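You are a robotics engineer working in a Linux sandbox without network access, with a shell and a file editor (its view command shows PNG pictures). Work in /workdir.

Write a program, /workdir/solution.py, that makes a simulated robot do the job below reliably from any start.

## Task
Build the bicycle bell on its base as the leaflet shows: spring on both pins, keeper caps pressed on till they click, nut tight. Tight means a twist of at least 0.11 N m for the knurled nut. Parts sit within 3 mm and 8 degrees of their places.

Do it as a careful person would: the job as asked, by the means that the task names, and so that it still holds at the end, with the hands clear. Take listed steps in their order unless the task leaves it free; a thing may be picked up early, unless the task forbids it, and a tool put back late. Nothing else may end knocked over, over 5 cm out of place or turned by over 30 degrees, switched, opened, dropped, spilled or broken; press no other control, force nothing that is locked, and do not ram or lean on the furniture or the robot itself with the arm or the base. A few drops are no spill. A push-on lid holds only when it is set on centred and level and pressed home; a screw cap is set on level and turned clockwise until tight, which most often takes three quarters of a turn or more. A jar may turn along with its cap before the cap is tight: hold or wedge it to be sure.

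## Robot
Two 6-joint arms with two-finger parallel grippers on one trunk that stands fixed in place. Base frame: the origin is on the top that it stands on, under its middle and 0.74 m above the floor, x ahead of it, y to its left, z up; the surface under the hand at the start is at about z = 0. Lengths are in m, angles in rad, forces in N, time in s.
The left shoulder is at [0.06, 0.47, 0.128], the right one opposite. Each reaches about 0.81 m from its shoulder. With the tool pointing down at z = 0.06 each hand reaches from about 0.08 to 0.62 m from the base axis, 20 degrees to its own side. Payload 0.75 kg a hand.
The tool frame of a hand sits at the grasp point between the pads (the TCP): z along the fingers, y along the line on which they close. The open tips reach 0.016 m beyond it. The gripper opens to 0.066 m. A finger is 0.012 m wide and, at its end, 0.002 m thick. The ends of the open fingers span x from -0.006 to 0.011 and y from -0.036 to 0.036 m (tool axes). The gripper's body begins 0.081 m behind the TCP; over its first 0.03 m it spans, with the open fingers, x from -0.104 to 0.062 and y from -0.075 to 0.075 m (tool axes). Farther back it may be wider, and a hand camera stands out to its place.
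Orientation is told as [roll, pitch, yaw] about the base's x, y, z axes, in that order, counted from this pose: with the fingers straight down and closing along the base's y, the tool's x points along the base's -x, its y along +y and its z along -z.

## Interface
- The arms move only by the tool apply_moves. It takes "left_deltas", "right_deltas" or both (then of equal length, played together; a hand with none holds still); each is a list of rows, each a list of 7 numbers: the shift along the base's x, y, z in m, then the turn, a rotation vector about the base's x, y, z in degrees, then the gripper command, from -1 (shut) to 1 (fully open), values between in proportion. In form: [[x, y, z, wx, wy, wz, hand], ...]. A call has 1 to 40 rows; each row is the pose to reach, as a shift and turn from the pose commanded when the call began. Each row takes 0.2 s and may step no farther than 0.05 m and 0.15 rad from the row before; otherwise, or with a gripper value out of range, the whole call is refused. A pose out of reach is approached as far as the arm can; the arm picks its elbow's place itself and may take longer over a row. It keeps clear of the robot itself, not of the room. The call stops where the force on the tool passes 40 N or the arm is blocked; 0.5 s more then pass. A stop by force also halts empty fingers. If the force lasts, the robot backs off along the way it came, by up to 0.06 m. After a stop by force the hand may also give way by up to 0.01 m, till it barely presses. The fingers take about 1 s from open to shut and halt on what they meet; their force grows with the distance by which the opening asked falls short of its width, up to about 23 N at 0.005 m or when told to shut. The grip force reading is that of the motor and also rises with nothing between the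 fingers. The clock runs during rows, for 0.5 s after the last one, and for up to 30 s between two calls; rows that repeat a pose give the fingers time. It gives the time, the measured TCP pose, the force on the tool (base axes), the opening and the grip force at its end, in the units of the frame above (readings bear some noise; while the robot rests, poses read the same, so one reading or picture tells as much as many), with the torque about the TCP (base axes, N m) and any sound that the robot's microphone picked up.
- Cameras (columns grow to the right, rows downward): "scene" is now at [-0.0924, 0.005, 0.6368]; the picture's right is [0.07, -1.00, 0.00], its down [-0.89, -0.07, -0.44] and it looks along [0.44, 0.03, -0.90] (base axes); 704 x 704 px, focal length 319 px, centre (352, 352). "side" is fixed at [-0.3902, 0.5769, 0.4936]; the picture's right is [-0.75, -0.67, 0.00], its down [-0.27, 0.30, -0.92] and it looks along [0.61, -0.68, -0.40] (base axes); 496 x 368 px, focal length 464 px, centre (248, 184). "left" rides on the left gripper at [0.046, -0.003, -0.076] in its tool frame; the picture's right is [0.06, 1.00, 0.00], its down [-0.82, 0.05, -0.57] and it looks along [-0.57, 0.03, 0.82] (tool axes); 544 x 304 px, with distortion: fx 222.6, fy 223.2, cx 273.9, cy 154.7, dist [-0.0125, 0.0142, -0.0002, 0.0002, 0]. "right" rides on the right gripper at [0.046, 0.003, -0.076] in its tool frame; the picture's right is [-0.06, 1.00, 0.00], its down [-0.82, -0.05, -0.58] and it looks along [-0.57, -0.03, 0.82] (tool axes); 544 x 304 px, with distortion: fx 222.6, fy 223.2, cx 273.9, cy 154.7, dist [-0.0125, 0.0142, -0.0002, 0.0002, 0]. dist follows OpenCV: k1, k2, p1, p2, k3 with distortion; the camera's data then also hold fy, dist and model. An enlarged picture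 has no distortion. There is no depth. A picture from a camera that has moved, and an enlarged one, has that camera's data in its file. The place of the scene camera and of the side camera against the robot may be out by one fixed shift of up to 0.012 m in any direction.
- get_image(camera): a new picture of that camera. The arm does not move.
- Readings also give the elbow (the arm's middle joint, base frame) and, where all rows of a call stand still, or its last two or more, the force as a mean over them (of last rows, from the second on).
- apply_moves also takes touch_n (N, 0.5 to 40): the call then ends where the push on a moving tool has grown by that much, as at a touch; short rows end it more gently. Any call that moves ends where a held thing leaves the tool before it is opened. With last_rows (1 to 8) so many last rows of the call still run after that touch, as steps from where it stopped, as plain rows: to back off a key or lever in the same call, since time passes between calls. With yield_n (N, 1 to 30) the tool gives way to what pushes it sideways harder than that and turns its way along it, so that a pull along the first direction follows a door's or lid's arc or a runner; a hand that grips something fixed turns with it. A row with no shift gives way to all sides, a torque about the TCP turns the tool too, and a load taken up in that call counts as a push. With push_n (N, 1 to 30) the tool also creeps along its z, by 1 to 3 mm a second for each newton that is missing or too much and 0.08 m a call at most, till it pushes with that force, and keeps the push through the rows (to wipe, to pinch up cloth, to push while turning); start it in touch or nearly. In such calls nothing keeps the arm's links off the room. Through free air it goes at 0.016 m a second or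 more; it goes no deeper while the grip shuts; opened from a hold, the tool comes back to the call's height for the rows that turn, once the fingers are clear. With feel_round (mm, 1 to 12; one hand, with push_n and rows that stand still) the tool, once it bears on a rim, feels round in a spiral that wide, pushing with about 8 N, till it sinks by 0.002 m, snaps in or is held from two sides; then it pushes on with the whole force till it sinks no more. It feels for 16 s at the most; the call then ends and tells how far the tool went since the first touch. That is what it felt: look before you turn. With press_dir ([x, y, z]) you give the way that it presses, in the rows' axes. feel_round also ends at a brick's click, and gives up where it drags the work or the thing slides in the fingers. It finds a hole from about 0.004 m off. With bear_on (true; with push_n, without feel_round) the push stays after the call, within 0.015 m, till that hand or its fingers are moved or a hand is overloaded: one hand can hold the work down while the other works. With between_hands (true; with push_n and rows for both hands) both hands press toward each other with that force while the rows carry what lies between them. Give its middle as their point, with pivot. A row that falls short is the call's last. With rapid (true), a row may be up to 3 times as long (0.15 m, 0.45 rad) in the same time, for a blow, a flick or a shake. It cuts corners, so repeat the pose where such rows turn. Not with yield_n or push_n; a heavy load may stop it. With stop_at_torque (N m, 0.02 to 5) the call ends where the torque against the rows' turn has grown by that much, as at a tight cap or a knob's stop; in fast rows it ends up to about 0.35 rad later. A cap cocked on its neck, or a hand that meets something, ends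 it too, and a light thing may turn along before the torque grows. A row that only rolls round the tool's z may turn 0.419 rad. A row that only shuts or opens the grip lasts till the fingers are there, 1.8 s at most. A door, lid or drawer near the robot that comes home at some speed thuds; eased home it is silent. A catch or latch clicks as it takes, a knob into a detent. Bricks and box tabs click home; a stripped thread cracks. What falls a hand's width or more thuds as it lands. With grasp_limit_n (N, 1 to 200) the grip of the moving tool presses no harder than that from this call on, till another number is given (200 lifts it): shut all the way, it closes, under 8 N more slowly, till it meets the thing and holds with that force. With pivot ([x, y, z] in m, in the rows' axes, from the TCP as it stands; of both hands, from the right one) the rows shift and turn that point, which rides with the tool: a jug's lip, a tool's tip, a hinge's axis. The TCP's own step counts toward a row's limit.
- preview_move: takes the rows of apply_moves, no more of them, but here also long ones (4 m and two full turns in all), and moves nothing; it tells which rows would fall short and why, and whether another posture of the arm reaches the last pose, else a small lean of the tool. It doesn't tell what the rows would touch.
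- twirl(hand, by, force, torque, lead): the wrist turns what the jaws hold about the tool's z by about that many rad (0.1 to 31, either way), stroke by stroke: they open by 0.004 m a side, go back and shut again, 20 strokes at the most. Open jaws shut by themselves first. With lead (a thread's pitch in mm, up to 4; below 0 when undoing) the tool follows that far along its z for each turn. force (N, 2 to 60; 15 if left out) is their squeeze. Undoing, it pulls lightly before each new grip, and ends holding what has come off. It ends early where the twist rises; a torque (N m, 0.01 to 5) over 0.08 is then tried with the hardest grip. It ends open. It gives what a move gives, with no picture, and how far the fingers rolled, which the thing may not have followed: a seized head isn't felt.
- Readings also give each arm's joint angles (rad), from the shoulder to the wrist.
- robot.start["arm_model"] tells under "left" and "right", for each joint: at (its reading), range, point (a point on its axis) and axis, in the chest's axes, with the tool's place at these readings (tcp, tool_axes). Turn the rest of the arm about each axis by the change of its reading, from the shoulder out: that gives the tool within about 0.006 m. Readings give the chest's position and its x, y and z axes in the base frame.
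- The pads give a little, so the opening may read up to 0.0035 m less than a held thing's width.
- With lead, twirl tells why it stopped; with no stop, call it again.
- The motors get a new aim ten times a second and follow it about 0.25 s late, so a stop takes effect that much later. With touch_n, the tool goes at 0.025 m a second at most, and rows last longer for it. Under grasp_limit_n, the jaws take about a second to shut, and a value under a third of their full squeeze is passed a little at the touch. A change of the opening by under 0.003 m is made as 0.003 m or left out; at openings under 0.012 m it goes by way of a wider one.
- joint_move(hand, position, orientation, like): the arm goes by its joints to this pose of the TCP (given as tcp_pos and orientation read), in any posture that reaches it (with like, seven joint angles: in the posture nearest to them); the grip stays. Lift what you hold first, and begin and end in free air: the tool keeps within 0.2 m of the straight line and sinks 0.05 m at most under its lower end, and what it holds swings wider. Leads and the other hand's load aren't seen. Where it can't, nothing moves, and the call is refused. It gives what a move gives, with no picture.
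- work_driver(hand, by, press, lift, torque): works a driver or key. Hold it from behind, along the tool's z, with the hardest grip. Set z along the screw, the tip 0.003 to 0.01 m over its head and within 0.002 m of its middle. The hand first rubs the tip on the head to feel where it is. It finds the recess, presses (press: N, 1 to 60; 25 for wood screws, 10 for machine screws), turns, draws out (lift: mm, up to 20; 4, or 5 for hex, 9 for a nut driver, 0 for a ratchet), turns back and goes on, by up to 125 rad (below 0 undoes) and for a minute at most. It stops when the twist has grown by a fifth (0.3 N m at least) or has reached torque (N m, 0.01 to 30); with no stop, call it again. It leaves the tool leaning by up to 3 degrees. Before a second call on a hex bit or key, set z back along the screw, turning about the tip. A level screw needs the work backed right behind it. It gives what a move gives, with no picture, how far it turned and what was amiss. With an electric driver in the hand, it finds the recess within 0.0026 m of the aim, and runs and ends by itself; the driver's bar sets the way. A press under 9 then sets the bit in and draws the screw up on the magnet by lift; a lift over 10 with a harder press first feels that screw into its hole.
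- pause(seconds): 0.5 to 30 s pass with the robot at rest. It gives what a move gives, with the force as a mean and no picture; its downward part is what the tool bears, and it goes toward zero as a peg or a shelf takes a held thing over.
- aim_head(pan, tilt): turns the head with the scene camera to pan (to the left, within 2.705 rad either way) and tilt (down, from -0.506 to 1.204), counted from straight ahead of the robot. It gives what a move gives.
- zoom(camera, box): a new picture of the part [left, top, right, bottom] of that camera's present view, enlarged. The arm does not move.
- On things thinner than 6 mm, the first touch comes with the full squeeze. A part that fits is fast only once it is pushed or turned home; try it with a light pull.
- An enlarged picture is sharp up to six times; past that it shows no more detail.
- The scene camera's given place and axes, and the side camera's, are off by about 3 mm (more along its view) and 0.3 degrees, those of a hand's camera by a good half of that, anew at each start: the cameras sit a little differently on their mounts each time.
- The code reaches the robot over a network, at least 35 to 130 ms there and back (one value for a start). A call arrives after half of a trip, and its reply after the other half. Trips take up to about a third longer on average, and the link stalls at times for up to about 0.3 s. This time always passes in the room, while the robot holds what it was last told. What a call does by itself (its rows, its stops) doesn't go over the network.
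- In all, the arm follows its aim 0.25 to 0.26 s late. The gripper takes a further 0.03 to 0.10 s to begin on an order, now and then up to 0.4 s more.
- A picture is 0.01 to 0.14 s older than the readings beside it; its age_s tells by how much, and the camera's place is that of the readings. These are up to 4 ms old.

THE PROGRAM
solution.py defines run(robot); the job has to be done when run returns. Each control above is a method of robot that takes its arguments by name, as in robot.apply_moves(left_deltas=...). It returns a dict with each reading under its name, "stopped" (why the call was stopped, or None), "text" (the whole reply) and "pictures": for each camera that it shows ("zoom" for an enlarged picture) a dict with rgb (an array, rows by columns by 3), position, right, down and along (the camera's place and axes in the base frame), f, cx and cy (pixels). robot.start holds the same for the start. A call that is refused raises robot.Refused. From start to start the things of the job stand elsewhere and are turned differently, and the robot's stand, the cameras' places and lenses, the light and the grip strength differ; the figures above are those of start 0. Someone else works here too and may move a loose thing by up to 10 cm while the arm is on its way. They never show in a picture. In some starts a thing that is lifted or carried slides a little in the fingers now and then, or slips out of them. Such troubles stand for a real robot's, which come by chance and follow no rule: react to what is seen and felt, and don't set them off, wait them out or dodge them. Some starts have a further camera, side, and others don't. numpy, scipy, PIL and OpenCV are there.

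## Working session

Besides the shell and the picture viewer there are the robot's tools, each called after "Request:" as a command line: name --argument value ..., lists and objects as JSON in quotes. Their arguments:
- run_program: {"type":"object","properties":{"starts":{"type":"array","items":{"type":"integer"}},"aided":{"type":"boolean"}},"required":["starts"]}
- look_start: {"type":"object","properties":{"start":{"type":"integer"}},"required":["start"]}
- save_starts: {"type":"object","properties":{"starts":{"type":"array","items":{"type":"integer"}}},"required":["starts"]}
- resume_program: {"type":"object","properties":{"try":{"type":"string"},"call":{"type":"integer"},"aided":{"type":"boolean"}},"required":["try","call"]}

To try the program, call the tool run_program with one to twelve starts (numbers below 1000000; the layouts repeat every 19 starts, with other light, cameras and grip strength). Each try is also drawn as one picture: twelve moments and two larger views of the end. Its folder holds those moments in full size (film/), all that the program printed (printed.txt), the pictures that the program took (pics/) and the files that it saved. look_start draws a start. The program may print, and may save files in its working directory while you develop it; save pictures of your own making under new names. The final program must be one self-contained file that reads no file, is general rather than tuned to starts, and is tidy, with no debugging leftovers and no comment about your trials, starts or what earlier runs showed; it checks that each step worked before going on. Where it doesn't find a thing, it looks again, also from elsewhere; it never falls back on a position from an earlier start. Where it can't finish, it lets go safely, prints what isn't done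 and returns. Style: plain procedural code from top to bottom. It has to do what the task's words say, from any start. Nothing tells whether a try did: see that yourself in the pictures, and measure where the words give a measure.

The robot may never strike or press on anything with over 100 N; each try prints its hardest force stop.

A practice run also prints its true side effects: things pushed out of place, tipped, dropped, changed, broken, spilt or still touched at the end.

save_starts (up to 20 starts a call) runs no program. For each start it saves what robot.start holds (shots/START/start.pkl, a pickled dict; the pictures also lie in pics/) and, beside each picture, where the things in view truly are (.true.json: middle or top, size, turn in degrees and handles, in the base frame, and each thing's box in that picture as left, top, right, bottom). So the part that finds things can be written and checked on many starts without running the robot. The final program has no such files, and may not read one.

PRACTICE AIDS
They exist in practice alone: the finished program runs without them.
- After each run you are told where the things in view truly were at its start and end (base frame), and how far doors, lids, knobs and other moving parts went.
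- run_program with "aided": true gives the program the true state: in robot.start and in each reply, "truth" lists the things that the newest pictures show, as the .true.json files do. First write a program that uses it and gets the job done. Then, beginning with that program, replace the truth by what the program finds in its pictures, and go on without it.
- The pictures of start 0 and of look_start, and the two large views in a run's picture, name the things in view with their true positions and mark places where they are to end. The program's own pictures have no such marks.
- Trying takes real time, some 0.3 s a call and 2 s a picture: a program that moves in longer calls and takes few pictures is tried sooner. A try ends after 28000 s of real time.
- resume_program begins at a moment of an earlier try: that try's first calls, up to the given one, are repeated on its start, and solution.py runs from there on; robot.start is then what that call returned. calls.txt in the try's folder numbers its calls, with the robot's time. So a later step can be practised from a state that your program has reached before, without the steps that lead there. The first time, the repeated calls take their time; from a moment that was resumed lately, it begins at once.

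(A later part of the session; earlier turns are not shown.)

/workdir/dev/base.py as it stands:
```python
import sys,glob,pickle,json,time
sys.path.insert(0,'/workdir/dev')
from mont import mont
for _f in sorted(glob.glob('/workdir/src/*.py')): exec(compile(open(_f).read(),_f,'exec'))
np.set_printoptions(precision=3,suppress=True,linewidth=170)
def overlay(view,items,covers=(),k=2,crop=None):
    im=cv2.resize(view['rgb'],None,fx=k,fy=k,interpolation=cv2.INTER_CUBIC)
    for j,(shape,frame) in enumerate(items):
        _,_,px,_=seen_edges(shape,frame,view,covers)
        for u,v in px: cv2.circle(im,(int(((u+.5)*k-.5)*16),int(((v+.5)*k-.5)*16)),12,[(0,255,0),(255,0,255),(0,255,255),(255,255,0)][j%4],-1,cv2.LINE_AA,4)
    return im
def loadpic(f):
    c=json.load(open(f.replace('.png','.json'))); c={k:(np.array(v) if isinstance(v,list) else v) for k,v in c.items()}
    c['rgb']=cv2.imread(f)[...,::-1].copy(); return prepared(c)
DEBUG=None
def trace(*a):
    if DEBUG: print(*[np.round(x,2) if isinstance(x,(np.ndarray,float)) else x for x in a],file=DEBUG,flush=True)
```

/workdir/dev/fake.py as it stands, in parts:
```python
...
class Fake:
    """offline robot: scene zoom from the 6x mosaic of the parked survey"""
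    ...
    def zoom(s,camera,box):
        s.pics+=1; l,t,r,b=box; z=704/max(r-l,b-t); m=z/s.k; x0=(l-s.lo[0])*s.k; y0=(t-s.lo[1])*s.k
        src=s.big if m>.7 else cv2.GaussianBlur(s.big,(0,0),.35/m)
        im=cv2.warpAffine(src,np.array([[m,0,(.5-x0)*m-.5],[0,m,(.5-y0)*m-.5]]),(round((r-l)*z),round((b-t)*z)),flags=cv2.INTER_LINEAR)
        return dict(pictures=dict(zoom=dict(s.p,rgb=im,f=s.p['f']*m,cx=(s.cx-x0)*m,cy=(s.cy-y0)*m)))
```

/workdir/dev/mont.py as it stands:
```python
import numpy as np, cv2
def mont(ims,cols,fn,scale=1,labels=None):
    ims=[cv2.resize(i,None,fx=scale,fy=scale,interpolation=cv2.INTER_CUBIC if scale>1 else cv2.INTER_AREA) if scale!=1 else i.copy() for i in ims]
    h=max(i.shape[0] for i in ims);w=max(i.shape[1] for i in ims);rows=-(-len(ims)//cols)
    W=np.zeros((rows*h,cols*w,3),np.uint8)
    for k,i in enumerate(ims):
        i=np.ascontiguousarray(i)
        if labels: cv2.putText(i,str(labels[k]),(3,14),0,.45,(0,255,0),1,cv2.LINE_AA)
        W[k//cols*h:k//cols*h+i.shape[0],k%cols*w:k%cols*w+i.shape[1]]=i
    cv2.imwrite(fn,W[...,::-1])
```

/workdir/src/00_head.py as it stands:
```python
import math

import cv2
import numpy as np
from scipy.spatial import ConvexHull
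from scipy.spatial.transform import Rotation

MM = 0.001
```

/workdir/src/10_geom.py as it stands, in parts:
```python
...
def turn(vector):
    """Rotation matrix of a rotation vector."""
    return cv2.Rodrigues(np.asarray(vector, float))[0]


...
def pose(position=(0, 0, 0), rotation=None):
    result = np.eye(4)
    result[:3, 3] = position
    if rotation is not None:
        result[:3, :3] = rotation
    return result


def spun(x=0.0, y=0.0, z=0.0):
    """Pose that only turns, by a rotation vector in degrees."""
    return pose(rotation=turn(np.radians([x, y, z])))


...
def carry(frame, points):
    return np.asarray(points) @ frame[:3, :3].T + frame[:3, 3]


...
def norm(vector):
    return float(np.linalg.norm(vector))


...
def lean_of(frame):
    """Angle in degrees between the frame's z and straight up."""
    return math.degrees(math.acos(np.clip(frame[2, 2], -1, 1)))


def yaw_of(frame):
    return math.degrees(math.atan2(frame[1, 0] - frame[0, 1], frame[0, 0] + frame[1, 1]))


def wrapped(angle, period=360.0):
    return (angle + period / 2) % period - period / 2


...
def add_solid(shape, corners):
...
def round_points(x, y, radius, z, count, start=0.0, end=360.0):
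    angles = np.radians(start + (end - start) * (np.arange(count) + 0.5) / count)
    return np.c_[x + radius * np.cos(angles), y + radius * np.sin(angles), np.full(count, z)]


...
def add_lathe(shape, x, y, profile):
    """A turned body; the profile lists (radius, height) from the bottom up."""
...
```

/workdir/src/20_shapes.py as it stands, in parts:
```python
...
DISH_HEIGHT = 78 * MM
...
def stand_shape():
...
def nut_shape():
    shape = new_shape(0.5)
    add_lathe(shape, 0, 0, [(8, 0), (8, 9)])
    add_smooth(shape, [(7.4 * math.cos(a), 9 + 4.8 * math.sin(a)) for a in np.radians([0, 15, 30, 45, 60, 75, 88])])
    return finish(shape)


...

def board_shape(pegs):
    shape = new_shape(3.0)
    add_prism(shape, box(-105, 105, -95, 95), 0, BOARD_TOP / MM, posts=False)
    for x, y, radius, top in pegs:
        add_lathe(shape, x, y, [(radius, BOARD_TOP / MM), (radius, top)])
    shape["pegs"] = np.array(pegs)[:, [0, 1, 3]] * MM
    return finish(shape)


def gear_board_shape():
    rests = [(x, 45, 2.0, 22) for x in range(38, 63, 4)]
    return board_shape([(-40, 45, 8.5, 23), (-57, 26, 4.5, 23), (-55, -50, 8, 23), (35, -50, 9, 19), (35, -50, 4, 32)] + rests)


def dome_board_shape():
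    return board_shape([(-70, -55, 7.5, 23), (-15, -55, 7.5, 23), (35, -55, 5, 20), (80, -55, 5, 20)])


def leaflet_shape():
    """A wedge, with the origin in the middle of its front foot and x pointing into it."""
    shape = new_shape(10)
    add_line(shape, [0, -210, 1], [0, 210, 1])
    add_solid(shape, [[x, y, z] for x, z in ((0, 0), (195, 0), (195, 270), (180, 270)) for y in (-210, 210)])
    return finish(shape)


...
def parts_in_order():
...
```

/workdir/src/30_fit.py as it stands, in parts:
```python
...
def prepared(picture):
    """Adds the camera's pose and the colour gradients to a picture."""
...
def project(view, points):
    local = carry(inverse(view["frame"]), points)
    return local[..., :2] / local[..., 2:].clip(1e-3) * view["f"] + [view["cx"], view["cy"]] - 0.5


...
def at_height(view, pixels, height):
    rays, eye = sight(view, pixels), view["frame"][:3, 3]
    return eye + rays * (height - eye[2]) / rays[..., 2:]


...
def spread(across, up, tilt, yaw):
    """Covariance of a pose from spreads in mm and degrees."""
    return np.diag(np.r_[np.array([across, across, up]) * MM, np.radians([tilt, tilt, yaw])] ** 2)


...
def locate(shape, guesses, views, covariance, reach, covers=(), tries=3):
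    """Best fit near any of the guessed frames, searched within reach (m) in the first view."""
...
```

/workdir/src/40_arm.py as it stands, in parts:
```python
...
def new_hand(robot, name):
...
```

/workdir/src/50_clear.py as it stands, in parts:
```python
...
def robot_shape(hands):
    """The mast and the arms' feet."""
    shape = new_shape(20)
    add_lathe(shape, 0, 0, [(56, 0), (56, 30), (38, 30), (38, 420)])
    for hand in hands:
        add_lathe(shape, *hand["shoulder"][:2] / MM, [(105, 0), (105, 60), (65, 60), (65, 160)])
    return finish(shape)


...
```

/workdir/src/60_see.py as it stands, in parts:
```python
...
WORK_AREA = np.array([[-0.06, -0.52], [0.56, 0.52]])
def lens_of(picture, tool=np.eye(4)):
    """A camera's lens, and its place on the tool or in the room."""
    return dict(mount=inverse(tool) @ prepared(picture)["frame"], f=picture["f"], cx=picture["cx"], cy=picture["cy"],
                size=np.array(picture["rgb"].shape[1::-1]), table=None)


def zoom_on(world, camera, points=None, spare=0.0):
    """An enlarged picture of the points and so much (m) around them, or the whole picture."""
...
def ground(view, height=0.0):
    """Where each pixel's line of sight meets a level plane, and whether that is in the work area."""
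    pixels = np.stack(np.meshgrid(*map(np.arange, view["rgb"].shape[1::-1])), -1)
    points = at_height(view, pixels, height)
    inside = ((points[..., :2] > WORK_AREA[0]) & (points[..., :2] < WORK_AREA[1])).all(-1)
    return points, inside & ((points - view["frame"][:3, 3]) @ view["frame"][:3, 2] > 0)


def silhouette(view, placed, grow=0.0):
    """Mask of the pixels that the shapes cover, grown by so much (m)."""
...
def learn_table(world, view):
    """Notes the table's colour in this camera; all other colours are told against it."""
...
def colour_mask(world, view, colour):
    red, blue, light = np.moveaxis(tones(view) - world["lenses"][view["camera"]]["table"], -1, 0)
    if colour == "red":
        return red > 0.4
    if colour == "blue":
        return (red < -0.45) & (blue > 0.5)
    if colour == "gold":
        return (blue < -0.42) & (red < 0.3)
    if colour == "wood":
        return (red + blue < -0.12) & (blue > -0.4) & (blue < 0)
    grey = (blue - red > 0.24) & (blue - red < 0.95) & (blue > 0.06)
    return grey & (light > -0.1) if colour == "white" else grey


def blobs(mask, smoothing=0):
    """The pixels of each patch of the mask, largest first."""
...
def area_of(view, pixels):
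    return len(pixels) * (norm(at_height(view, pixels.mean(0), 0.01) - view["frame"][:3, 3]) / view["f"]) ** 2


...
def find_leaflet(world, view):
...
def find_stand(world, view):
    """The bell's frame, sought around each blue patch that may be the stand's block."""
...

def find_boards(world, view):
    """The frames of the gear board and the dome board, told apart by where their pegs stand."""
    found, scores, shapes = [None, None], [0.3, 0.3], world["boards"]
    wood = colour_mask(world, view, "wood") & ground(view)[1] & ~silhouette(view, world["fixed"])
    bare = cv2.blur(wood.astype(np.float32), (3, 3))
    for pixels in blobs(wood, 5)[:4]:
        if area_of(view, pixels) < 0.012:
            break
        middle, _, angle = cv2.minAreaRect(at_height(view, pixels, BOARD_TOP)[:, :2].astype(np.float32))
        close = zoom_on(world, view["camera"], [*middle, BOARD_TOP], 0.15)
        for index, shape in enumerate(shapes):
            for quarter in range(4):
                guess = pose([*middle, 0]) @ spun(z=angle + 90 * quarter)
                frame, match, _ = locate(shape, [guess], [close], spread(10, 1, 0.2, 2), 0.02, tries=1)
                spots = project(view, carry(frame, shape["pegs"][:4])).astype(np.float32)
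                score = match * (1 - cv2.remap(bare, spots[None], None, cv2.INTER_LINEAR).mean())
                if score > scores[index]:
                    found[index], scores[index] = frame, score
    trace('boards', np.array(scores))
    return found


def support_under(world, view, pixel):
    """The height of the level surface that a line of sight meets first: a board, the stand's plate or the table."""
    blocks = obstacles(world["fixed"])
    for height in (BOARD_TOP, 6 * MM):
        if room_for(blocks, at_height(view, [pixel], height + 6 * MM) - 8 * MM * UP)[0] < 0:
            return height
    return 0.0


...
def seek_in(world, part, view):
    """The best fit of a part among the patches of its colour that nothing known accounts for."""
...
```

View /workdir/pics/a.png

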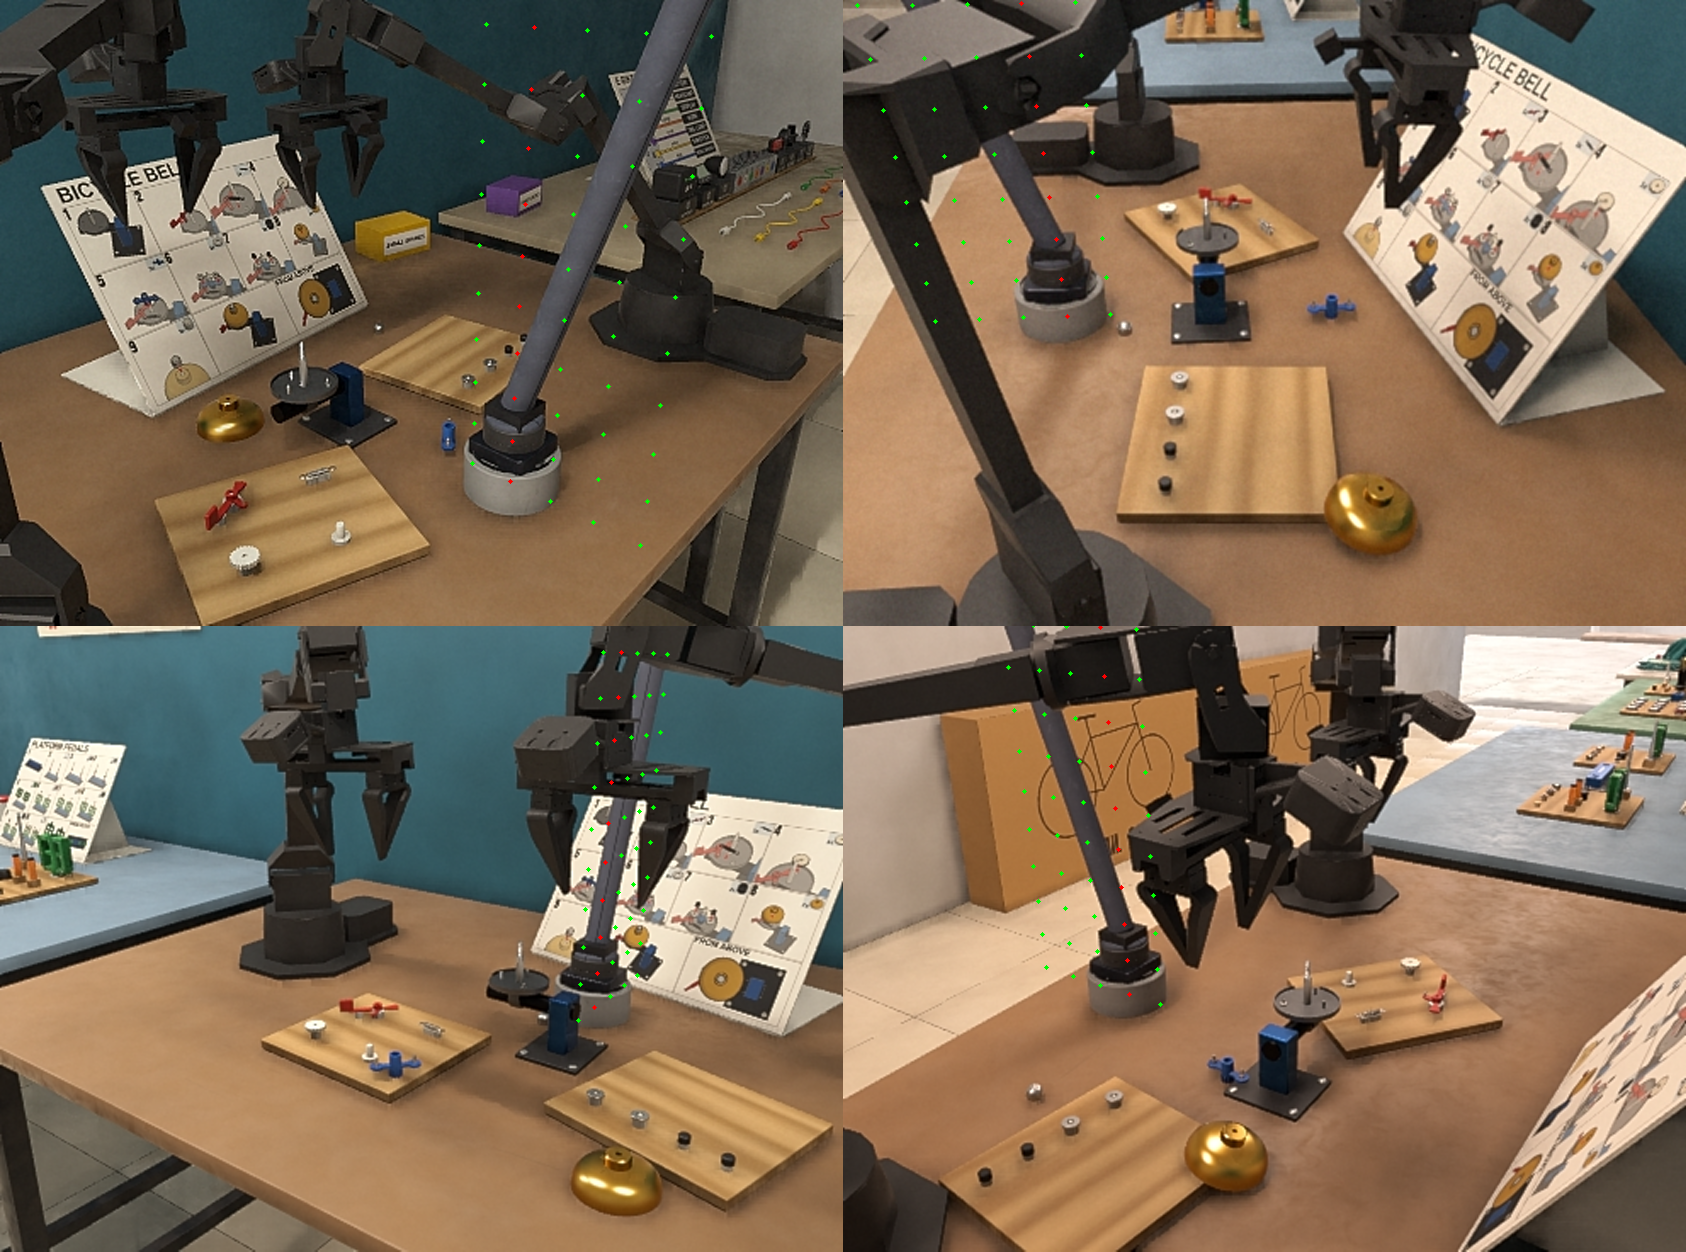

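```bash
cd /workdir; python - <<'E'
s=open('src/50_clear.py').read()
s=s.replace('''    add_lathe(shape, 0, 0, [(56, 0), (56, 30), (38, 30), (38, 420)])
''','''    add_lathe(shape, 0, 0, [(52, 0), (52, 42), (40, 42), (40, 100)])
    add_solid(shape, np.r_[round_points(0, 0, 25, 90, 12), round_points(-130, 0, 25, 460, 12)])
''').replace("[(105, 0), (105, 60), (65, 60), (65, 160)]","[(112, 0), (112, 20), (75, 20), (75, 160)]")
open('src/50_clear.py','w').write(s)
s=open('src/20_shapes.py').read()
s=s.replace('''def board_shape(pegs):
''','''def board_shape(pegs, marks):
    """A board with its pegs (x, y, radius, top) and the four places that stand out on it."""
''').replace('''    shape["pegs"] = np.array(pegs)[:, [0, 1, 3]] * MM
''','''    shape["marks"] = np.array(marks) * MM
''').replace('''    return board_shape([(-40, 45, 8.5, 23), (-57, 26, 4.5, 23), (-55, -50, 8, 23), (35, -50, 9, 19), (35, -50, 4, 32)] + rests)
''','''    pegs = [(-40, 45, 8.5, 23), (-57, 26, 4.5, 23), (-55, -50, 8, 23), (35, -50, 9, 19), (35, -50, 4, 32)]
    return board_shape(pegs + rests, [(-50, 34), (50, 45), (-55, -50), (35, -50)])
''').replace('''    return board_shape([(-70, -55, 7.5, 23), (-15, -55, 7.5, 23), (35, -55, 5, 20), (80, -55, 5, 20)])
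''','''    pegs = [(-70, -55, 7.5, 23), (-15, -55, 7.5, 23), (35, -55, 5, 20), (80, -55, 5, 20)]
    return board_shape(pegs, [peg[:2] for peg in pegs])
''')
open('src/20_shapes.py','w').write(s)
s=open('src/60_see.py').read()
old=s[s.index('def find_boards'):s.index('def support_under')]
new='''def find_board(world, view, shape):
    """A board's frame, sought by the pattern of the things on it and checked by its edges."""
    mask = colour_mask(world, view, "grey") | colour_mask(world, view, "red")
    patches = blobs(mask & ground(view)[1] & ~silhouette(view, world["fixed"], 2 * MM))
    spots = [at_height(view, pixels.mean(0), 0.025)[:2] for pixels in patches if 4e-5 < area_of(view, pixels) < 2e-3]
    guesses = []
    for first, second in itertools.permutations(spots, 2):
        for a, b in itertools.combinations(shape["marks"], 2):
            if abs(norm(first - second) - norm(a - b)) < 0.01:
                axes = turn(UP * (math.atan2(*(first - second)[::-1]) - math.atan2(*(a - b)[::-1])))
                frame = pose([*(first + second - axes[:2, :2] @ (a + b)) / 2, 0], axes)
                misses = np.linalg.norm((shape["marks"] @ axes[:2, :2].T + frame[:2, 3])[:, None] - spots, axis=2).min(1)
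                guesses.append((np.exp(-(misses / 0.012) ** 2).sum(), frame))
    best, tried = (None, 0.0), []
    for score, guess in sorted(guesses, key=lambda item: -item[0]):
        if score > 2.2 and len(tried) < 4 and all(norm(gap(guess, other)[:3]) > 0.02 for other in tried):
            tried.append(guess)
            close = zoom_on(world, view["camera"], guess[:3, 3], 0.15)
            guesses = [guess @ spun(z=yaw) for yaw in (-4, -2, 0, 2, 4)]
            fit = locate(shape, guesses, [close], spread(10, 1, 0.2, 2), 0.015)
            trace('board', score, fit[1])
            best = max(best, fit[:2], key=lambda item: item[1])
    return best[0] if best[1] > 0.25 else None


'''
s=s.replace(old,new).replace('"pegs"','"marks"').replace('''    if colour == "wood":
        return (red + blue < -0.12) & (blue > -0.4) & (blue < 0)
''','')
s+='''

def whole_table(world):
    return zoom_on(world, "scene", [[x, y, 0] for x in WORK_AREA[:, 0] for y in WORK_AREA[:, 1]])


def table_views(world):
    """The work area in three overlapping pictures of the scene camera."""
    return [zoom_on(world, "scene", [[x, y + side, 0] for x in WORK_AREA[:, 0] for side in (-0.19, 0.19)])
            for y in (0, 0.32, -0.32)]
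'''
open('src/60_see.py','w').write(s)
s=open('src/00_head.py').read().replace('import math','import itertools\nimport math'); open('src/00_head.py','w').write(s)
E
cat > dev/surv.py <<'E'
exec(open('/workdir/dev/base.py').read())
from fake import Fake
DEBUG=open('/tmp/dbg%s.txt'%sys.argv[1],'w'); OUT={}
for n in eval(sys.argv[2]):
    t0=time.time(); trace('=====',n); r=Fake(n); H={k:new_hand(r,k) for k in('left','right')}
    w=dict(robot=r,hands=H,lenses=dict(scene=lens_of(r.scene)),shift=np.zeros(3),fixed=[(robot_shape(H.values()),np.eye(4))],parts=parts_in_order(),stand=stand_shape(),leaflet=leaflet_shape())
    v=whole_table(w); learn_table(w,v); L=find_leaflet(w,v)
    if L is not None: w['fixed'].append((w['leaflet'],L))
    S=find_stand(w,v); s='%d '%n
    if S is None: print(n,'no stand'); continue
    w['shift'][2]=DISH_HEIGHT-S[2,3]; S[2,3]=DISH_HEIGHT; w['fixed'].append((w['stand'],S)); v=whole_table(w)
    s+='S%s %.0f dz%.0f '%(np.round(S[:2,3]*1e3),yaw_of(S),w['shift'][2]*1e3); T={t['name']:t for t in r.truth}
    if L is not None: s+='L%.0f '%(norm(carry(L,[.0965,0,0])[:2]-T['leaflet']['centre'][:2])*1e3)
    Bs=[]
    for sh,nm in((gear_board_shape(),'gear board'),(dome_board_shape(),'dome board')):
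        B=find_board(w,v,sh); Bs.append(B)
        if B is None: s+='NOBOARD '; continue
        w['fixed'].append((sh,B)); s+='B%s%.0f '%(np.round((B[:2,3]-T[nm]['centre'][:2])*1e3),wrapped(yaw_of(B)-T[nm]['yaw']))
    for p in w['parts']:
        if p['rest'] and Bs[p['rest'][0]] is not None: p['frame']=Bs[p['rest'][0]]@pose(np.array(p['rest'][1:])*MM)
    V=table_views(w)
    for p in w['parts']:
        if p['frame'] is None:
            F,k=max((seek_in(w,p,u) for u in V),key=lambda i:i[1]); t=[T[k] for k in T if p['name'].split()[-1] in k and 'board' not in k][0]
            if F is None: s+='| %s none '%p['name']; continue
            p['frame']=F if k>.25 else None; s+='| %s %.2f %s %.0f/%d '%(p['name'],k,np.round((carry(F,p['middle'])-t['centre'])*1e3),lean_of(F),t['tilt'])
    print(s,'%.0fs %dp'%(time.time()-t0,r.pics),flush=True); pickle.dump(dict(S=S,L=L,B=Bs,P=[p['frame'] for p in w['parts']]),open(f'/workdir/dev/w{n}.pkl','wb'))
E
(OMP_NUM_THREADS=1 python dev/surv.py a "range(0,10)" > /tmp/a.txt 2>&1 & OMP_NUM_THREADS=1 python dev/surv.py b "range(10,19)" > /tmp/b.txt 2>&1; wait); cat /tmp/a.txt /tmp/b.txt | sed 's/  */ /g'
```

```text
0 S[224. 82.] -90 dz9 L11 B[ 6. -7.]-0 B[ 4. -9.]-0 | rotor 0.65 [ 4. -7. -0.] 0/0 | dome 0.57 [ 6. -8. -2.] 1/0 | nut 0.52 [ 4. -9. -5.] 178/0 9s 27p
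1 S[321. 41.] -90 dz3 L5 B[1. 1.]-0 B[ 4. -0.]1 | rotor 0.59 [ -6. -184. 9.] 83/46 | dome none | nut 0.61 [-3. 1. 3.] 178/0 6s 19p
2 S[320. 86.] -90 dz7 L4 B[ 1. -4.]-0 B[ 1. -4.]-0 | rotor 0.60 [ 0. -4. -1.] 10/10 | dome 0.56 [-0. -4. 2.] 2/0 | nut 0.67 [-4. -4. 4.] 178/0 6s 19p
3 S[171. 43.] -90 dz2 L5 B[2. 4.]0 B[2. 3.]-0 | rotor 0.64 [1. 3. 1.] 0/0 | dome 0.63 [ 3. 3. -1.] 12/11 | nut 0.81 [2. 3. 1.] 165/0 8s 22p
4 S[ 274. -111.] -90 dz-2 L15 B[ 5. -1.]0 B[ 6. -2.]-0 | rotor 0.62 [ 5. -1. 0.] 0/0 | dome 0.49 [ 3. -1. 3.] 11/10 | nut 0.82 [3. 0. 4.] 179/180 9s 23p
5 S[219. 39.] -90 dz8 L4 B[ 0. -0.]-0 B[-1. -1.]-0 | rotor 0.60 [-1. -1. -1.] 7/7 | dome 0.63 [-1. -1. -1.] 1/0 | nut 0.70 [ 1. -1. -4.] 160/0 7s 23p
6 S[272. 46.] -90 dz0 L11 B[3. 6.]1 B[4. 6.]0 | rotor 0.63 [ 4. 7. -4.] 0/0 | dome 0.59 [ 3. 7. -2.] 1/0 | nut 0.75 [ 5. 6. -4.] 158/0 6s 20p
7 S[166. 86.] -90 dz8 L8 B[-2. -3.]-0 B[-4. -4.]0 | rotor 0.61 [-4. -4. -1.] 0/0 | dome 0.52 [-5. -4. -1.] 1/0 | nut 0.50 [-6. -5. -6.] 173/0 6s 20p
8 S[133. -39.] 90 dz3 B[ 3. -0.]0 B[ 1. -0.]-0 | rotor 0.63 [ 2. -0. 1.] 0/0 | dome 0.49 [ 3. -0. 2.] 2/0 | nut 0.83 [ 3. 1. -0.] 165/0 5s 18p
9 S[269. -59.] -90 dz7 L3 B[-1. 1.]-0 B[-1. 1.]-0 | rotor 0.68 [ 0. 1. -3.] 90/90 | dome 0.49 [-1. 1. -1.] 1/0 | nut 0.55 [-4. 4. 0.] 178/0 6s 18p
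10 S[271. 44.] -90 dz5 L31 B[2. 4.]-0 B[2. 4.]0 | rotor 0.59 [1. 4. 1.] 0/0 | dome 0.58 [1. 5. 1.] 1/0 | nut 0.55 [-1. 5. -1.] 179/0 6s 19p
11 S[320. 94.] -89 dz7 B[1. 4.]1 B[2. 4.]0 | rotor none | dome 0.65 [ 2. 4. -2.] 0/0 | nut 0.60 [-1. 7. -0.] 179/0 5s 19p
12 S[269. -4.] -90 dz7 L17 B[-1. 7.]0 B[-0. 5.]-0 | rotor 0.65 [-1. 6. -0.] 1/0 | dome 0.55 [-1. 7. -2.] 15/15 | nut 0.40 [-1. 7. 0.] 90/90 7s 25p
13 S[217. 39.] -91 dz10 L9 B[-2. -0.]-0 B[-2. -1.]0 | rotor 0.57 [-3. -1. -0.] 1/0 | dome 0.57 [-2. -1. -3.] 0/0 | nut 0.62 [-6. -1. -2.] 179/0 6s 21p
14 S[319. -10.] -90 dz8 L5 B[-0. -0.]-0 B[-1. -1.]0 | rotor 0.59 [-1. -0. -1.] 0/0 | dome 0.49 [-1. -1. -1.] 5/5 | nut 0.48 [-5. 5. 1.] 178/0 6s 18p
15 S[320. 87.] -90 dz2 L7 B[ 1. -3.]-0 B[ 2. -4.]0 | rotor 0.63 [ 1. -4. -2.] 1/0 | dome 0.53 [ 3. -4. -1.] 2/0 | nut 0.58 [-3. -3. 1.] 178/0 7s 19p
16 S[224. -11.] -90 dz7 L6 B[ 5. -0.]0 B[ 7. -2.]1 | rotor 0.58 [ 4. -1. 0.] 1/0 | dome 0.58 [ 5. -2. -2.] 1/0 | nut 0.53 [ 8. -3. -10.] 175/0 8s 26p
17 S[318. 93.] -90 dz4 L4 B[-2. 4.]0 B[-2. 3.]-1 | rotor 0.61 [-1. 4. 1.] 0/0 | dome 0.56 [-2. 3. -3.] 0/0 | nut 0.29 [-363. 25. -3.] 93/0 7s 22p
18 S[167. 39.] -90 dz-1 L3 B[-2. -1.]0 B[-2. -1.]-0 | rotor 0.61 [-3. -1. -1.] 0/0 | dome 0.52 [-2. -1. -3.] 0/0 | nut 0.55 [-2. -1. -7.] 179/0 8s 23p
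```

```bash
cd /workdir; cat > /tmp/t.py <<'E'
exec(open('/workdir/dev/base.py').read())
from fake import Fake
ims=[]; sh=nut_shape()
for n in (0,3,4,12,10,16):
    r=Fake(n); P=pickle.load(open(f'dev/w{n}.pkl','rb'))['P'][-1]; W=prepared(r.scene); c=project(W,carry(P,[0,0,.007]))
    ims.append(cv2.resize(r.zoom('scene',[c[0]-10,c[1]-10,c[0]+10,c[1]+10])['pictures']['zoom']['rgb'],(280,280),interpolation=cv2.INTER_AREA))
V=[v for v in pickle.load(open('runs/004_start15/views.pkl','rb')) if 'nut' in v['name']]
for v in V:
    if v['k']==5:
        u=prepared(v['pic']); F,m,_=locate(sh,[pose([.345,-.034,0])],[u],spread(10,5,3,1),.02); c=project(u,carry(F,[0,0,.007])).astype(int); print(m,F[:3,3],lean_of(F))
        for im,k in((cv2.resize(u['rgb'],None,fx=2,fy=2,interpolation=cv2.INTER_CUBIC),2),(overlay(u,[(sh,F)]),2)): ims.append(im[max(0,c[1]*2-200):c[1]*2+200,c[0]*2-200:c[0]*2+200])
mont(ims[:6],6,'pics/a.png'); mont(ims[6:],4,'pics/b.png'); mont([cv2.imread('pics/%s.png'%k)[...,::-1] for k in 'ab'],1,'pics/a.png')
E
python /tmp/t.py
```

```text
0.45512987872518734 [ 0.345 -0.032 -0.003] 1.6916233189787917
0.49522591466173 [ 0.345 -0.033 -0.   ] 1.4390362725308772
```

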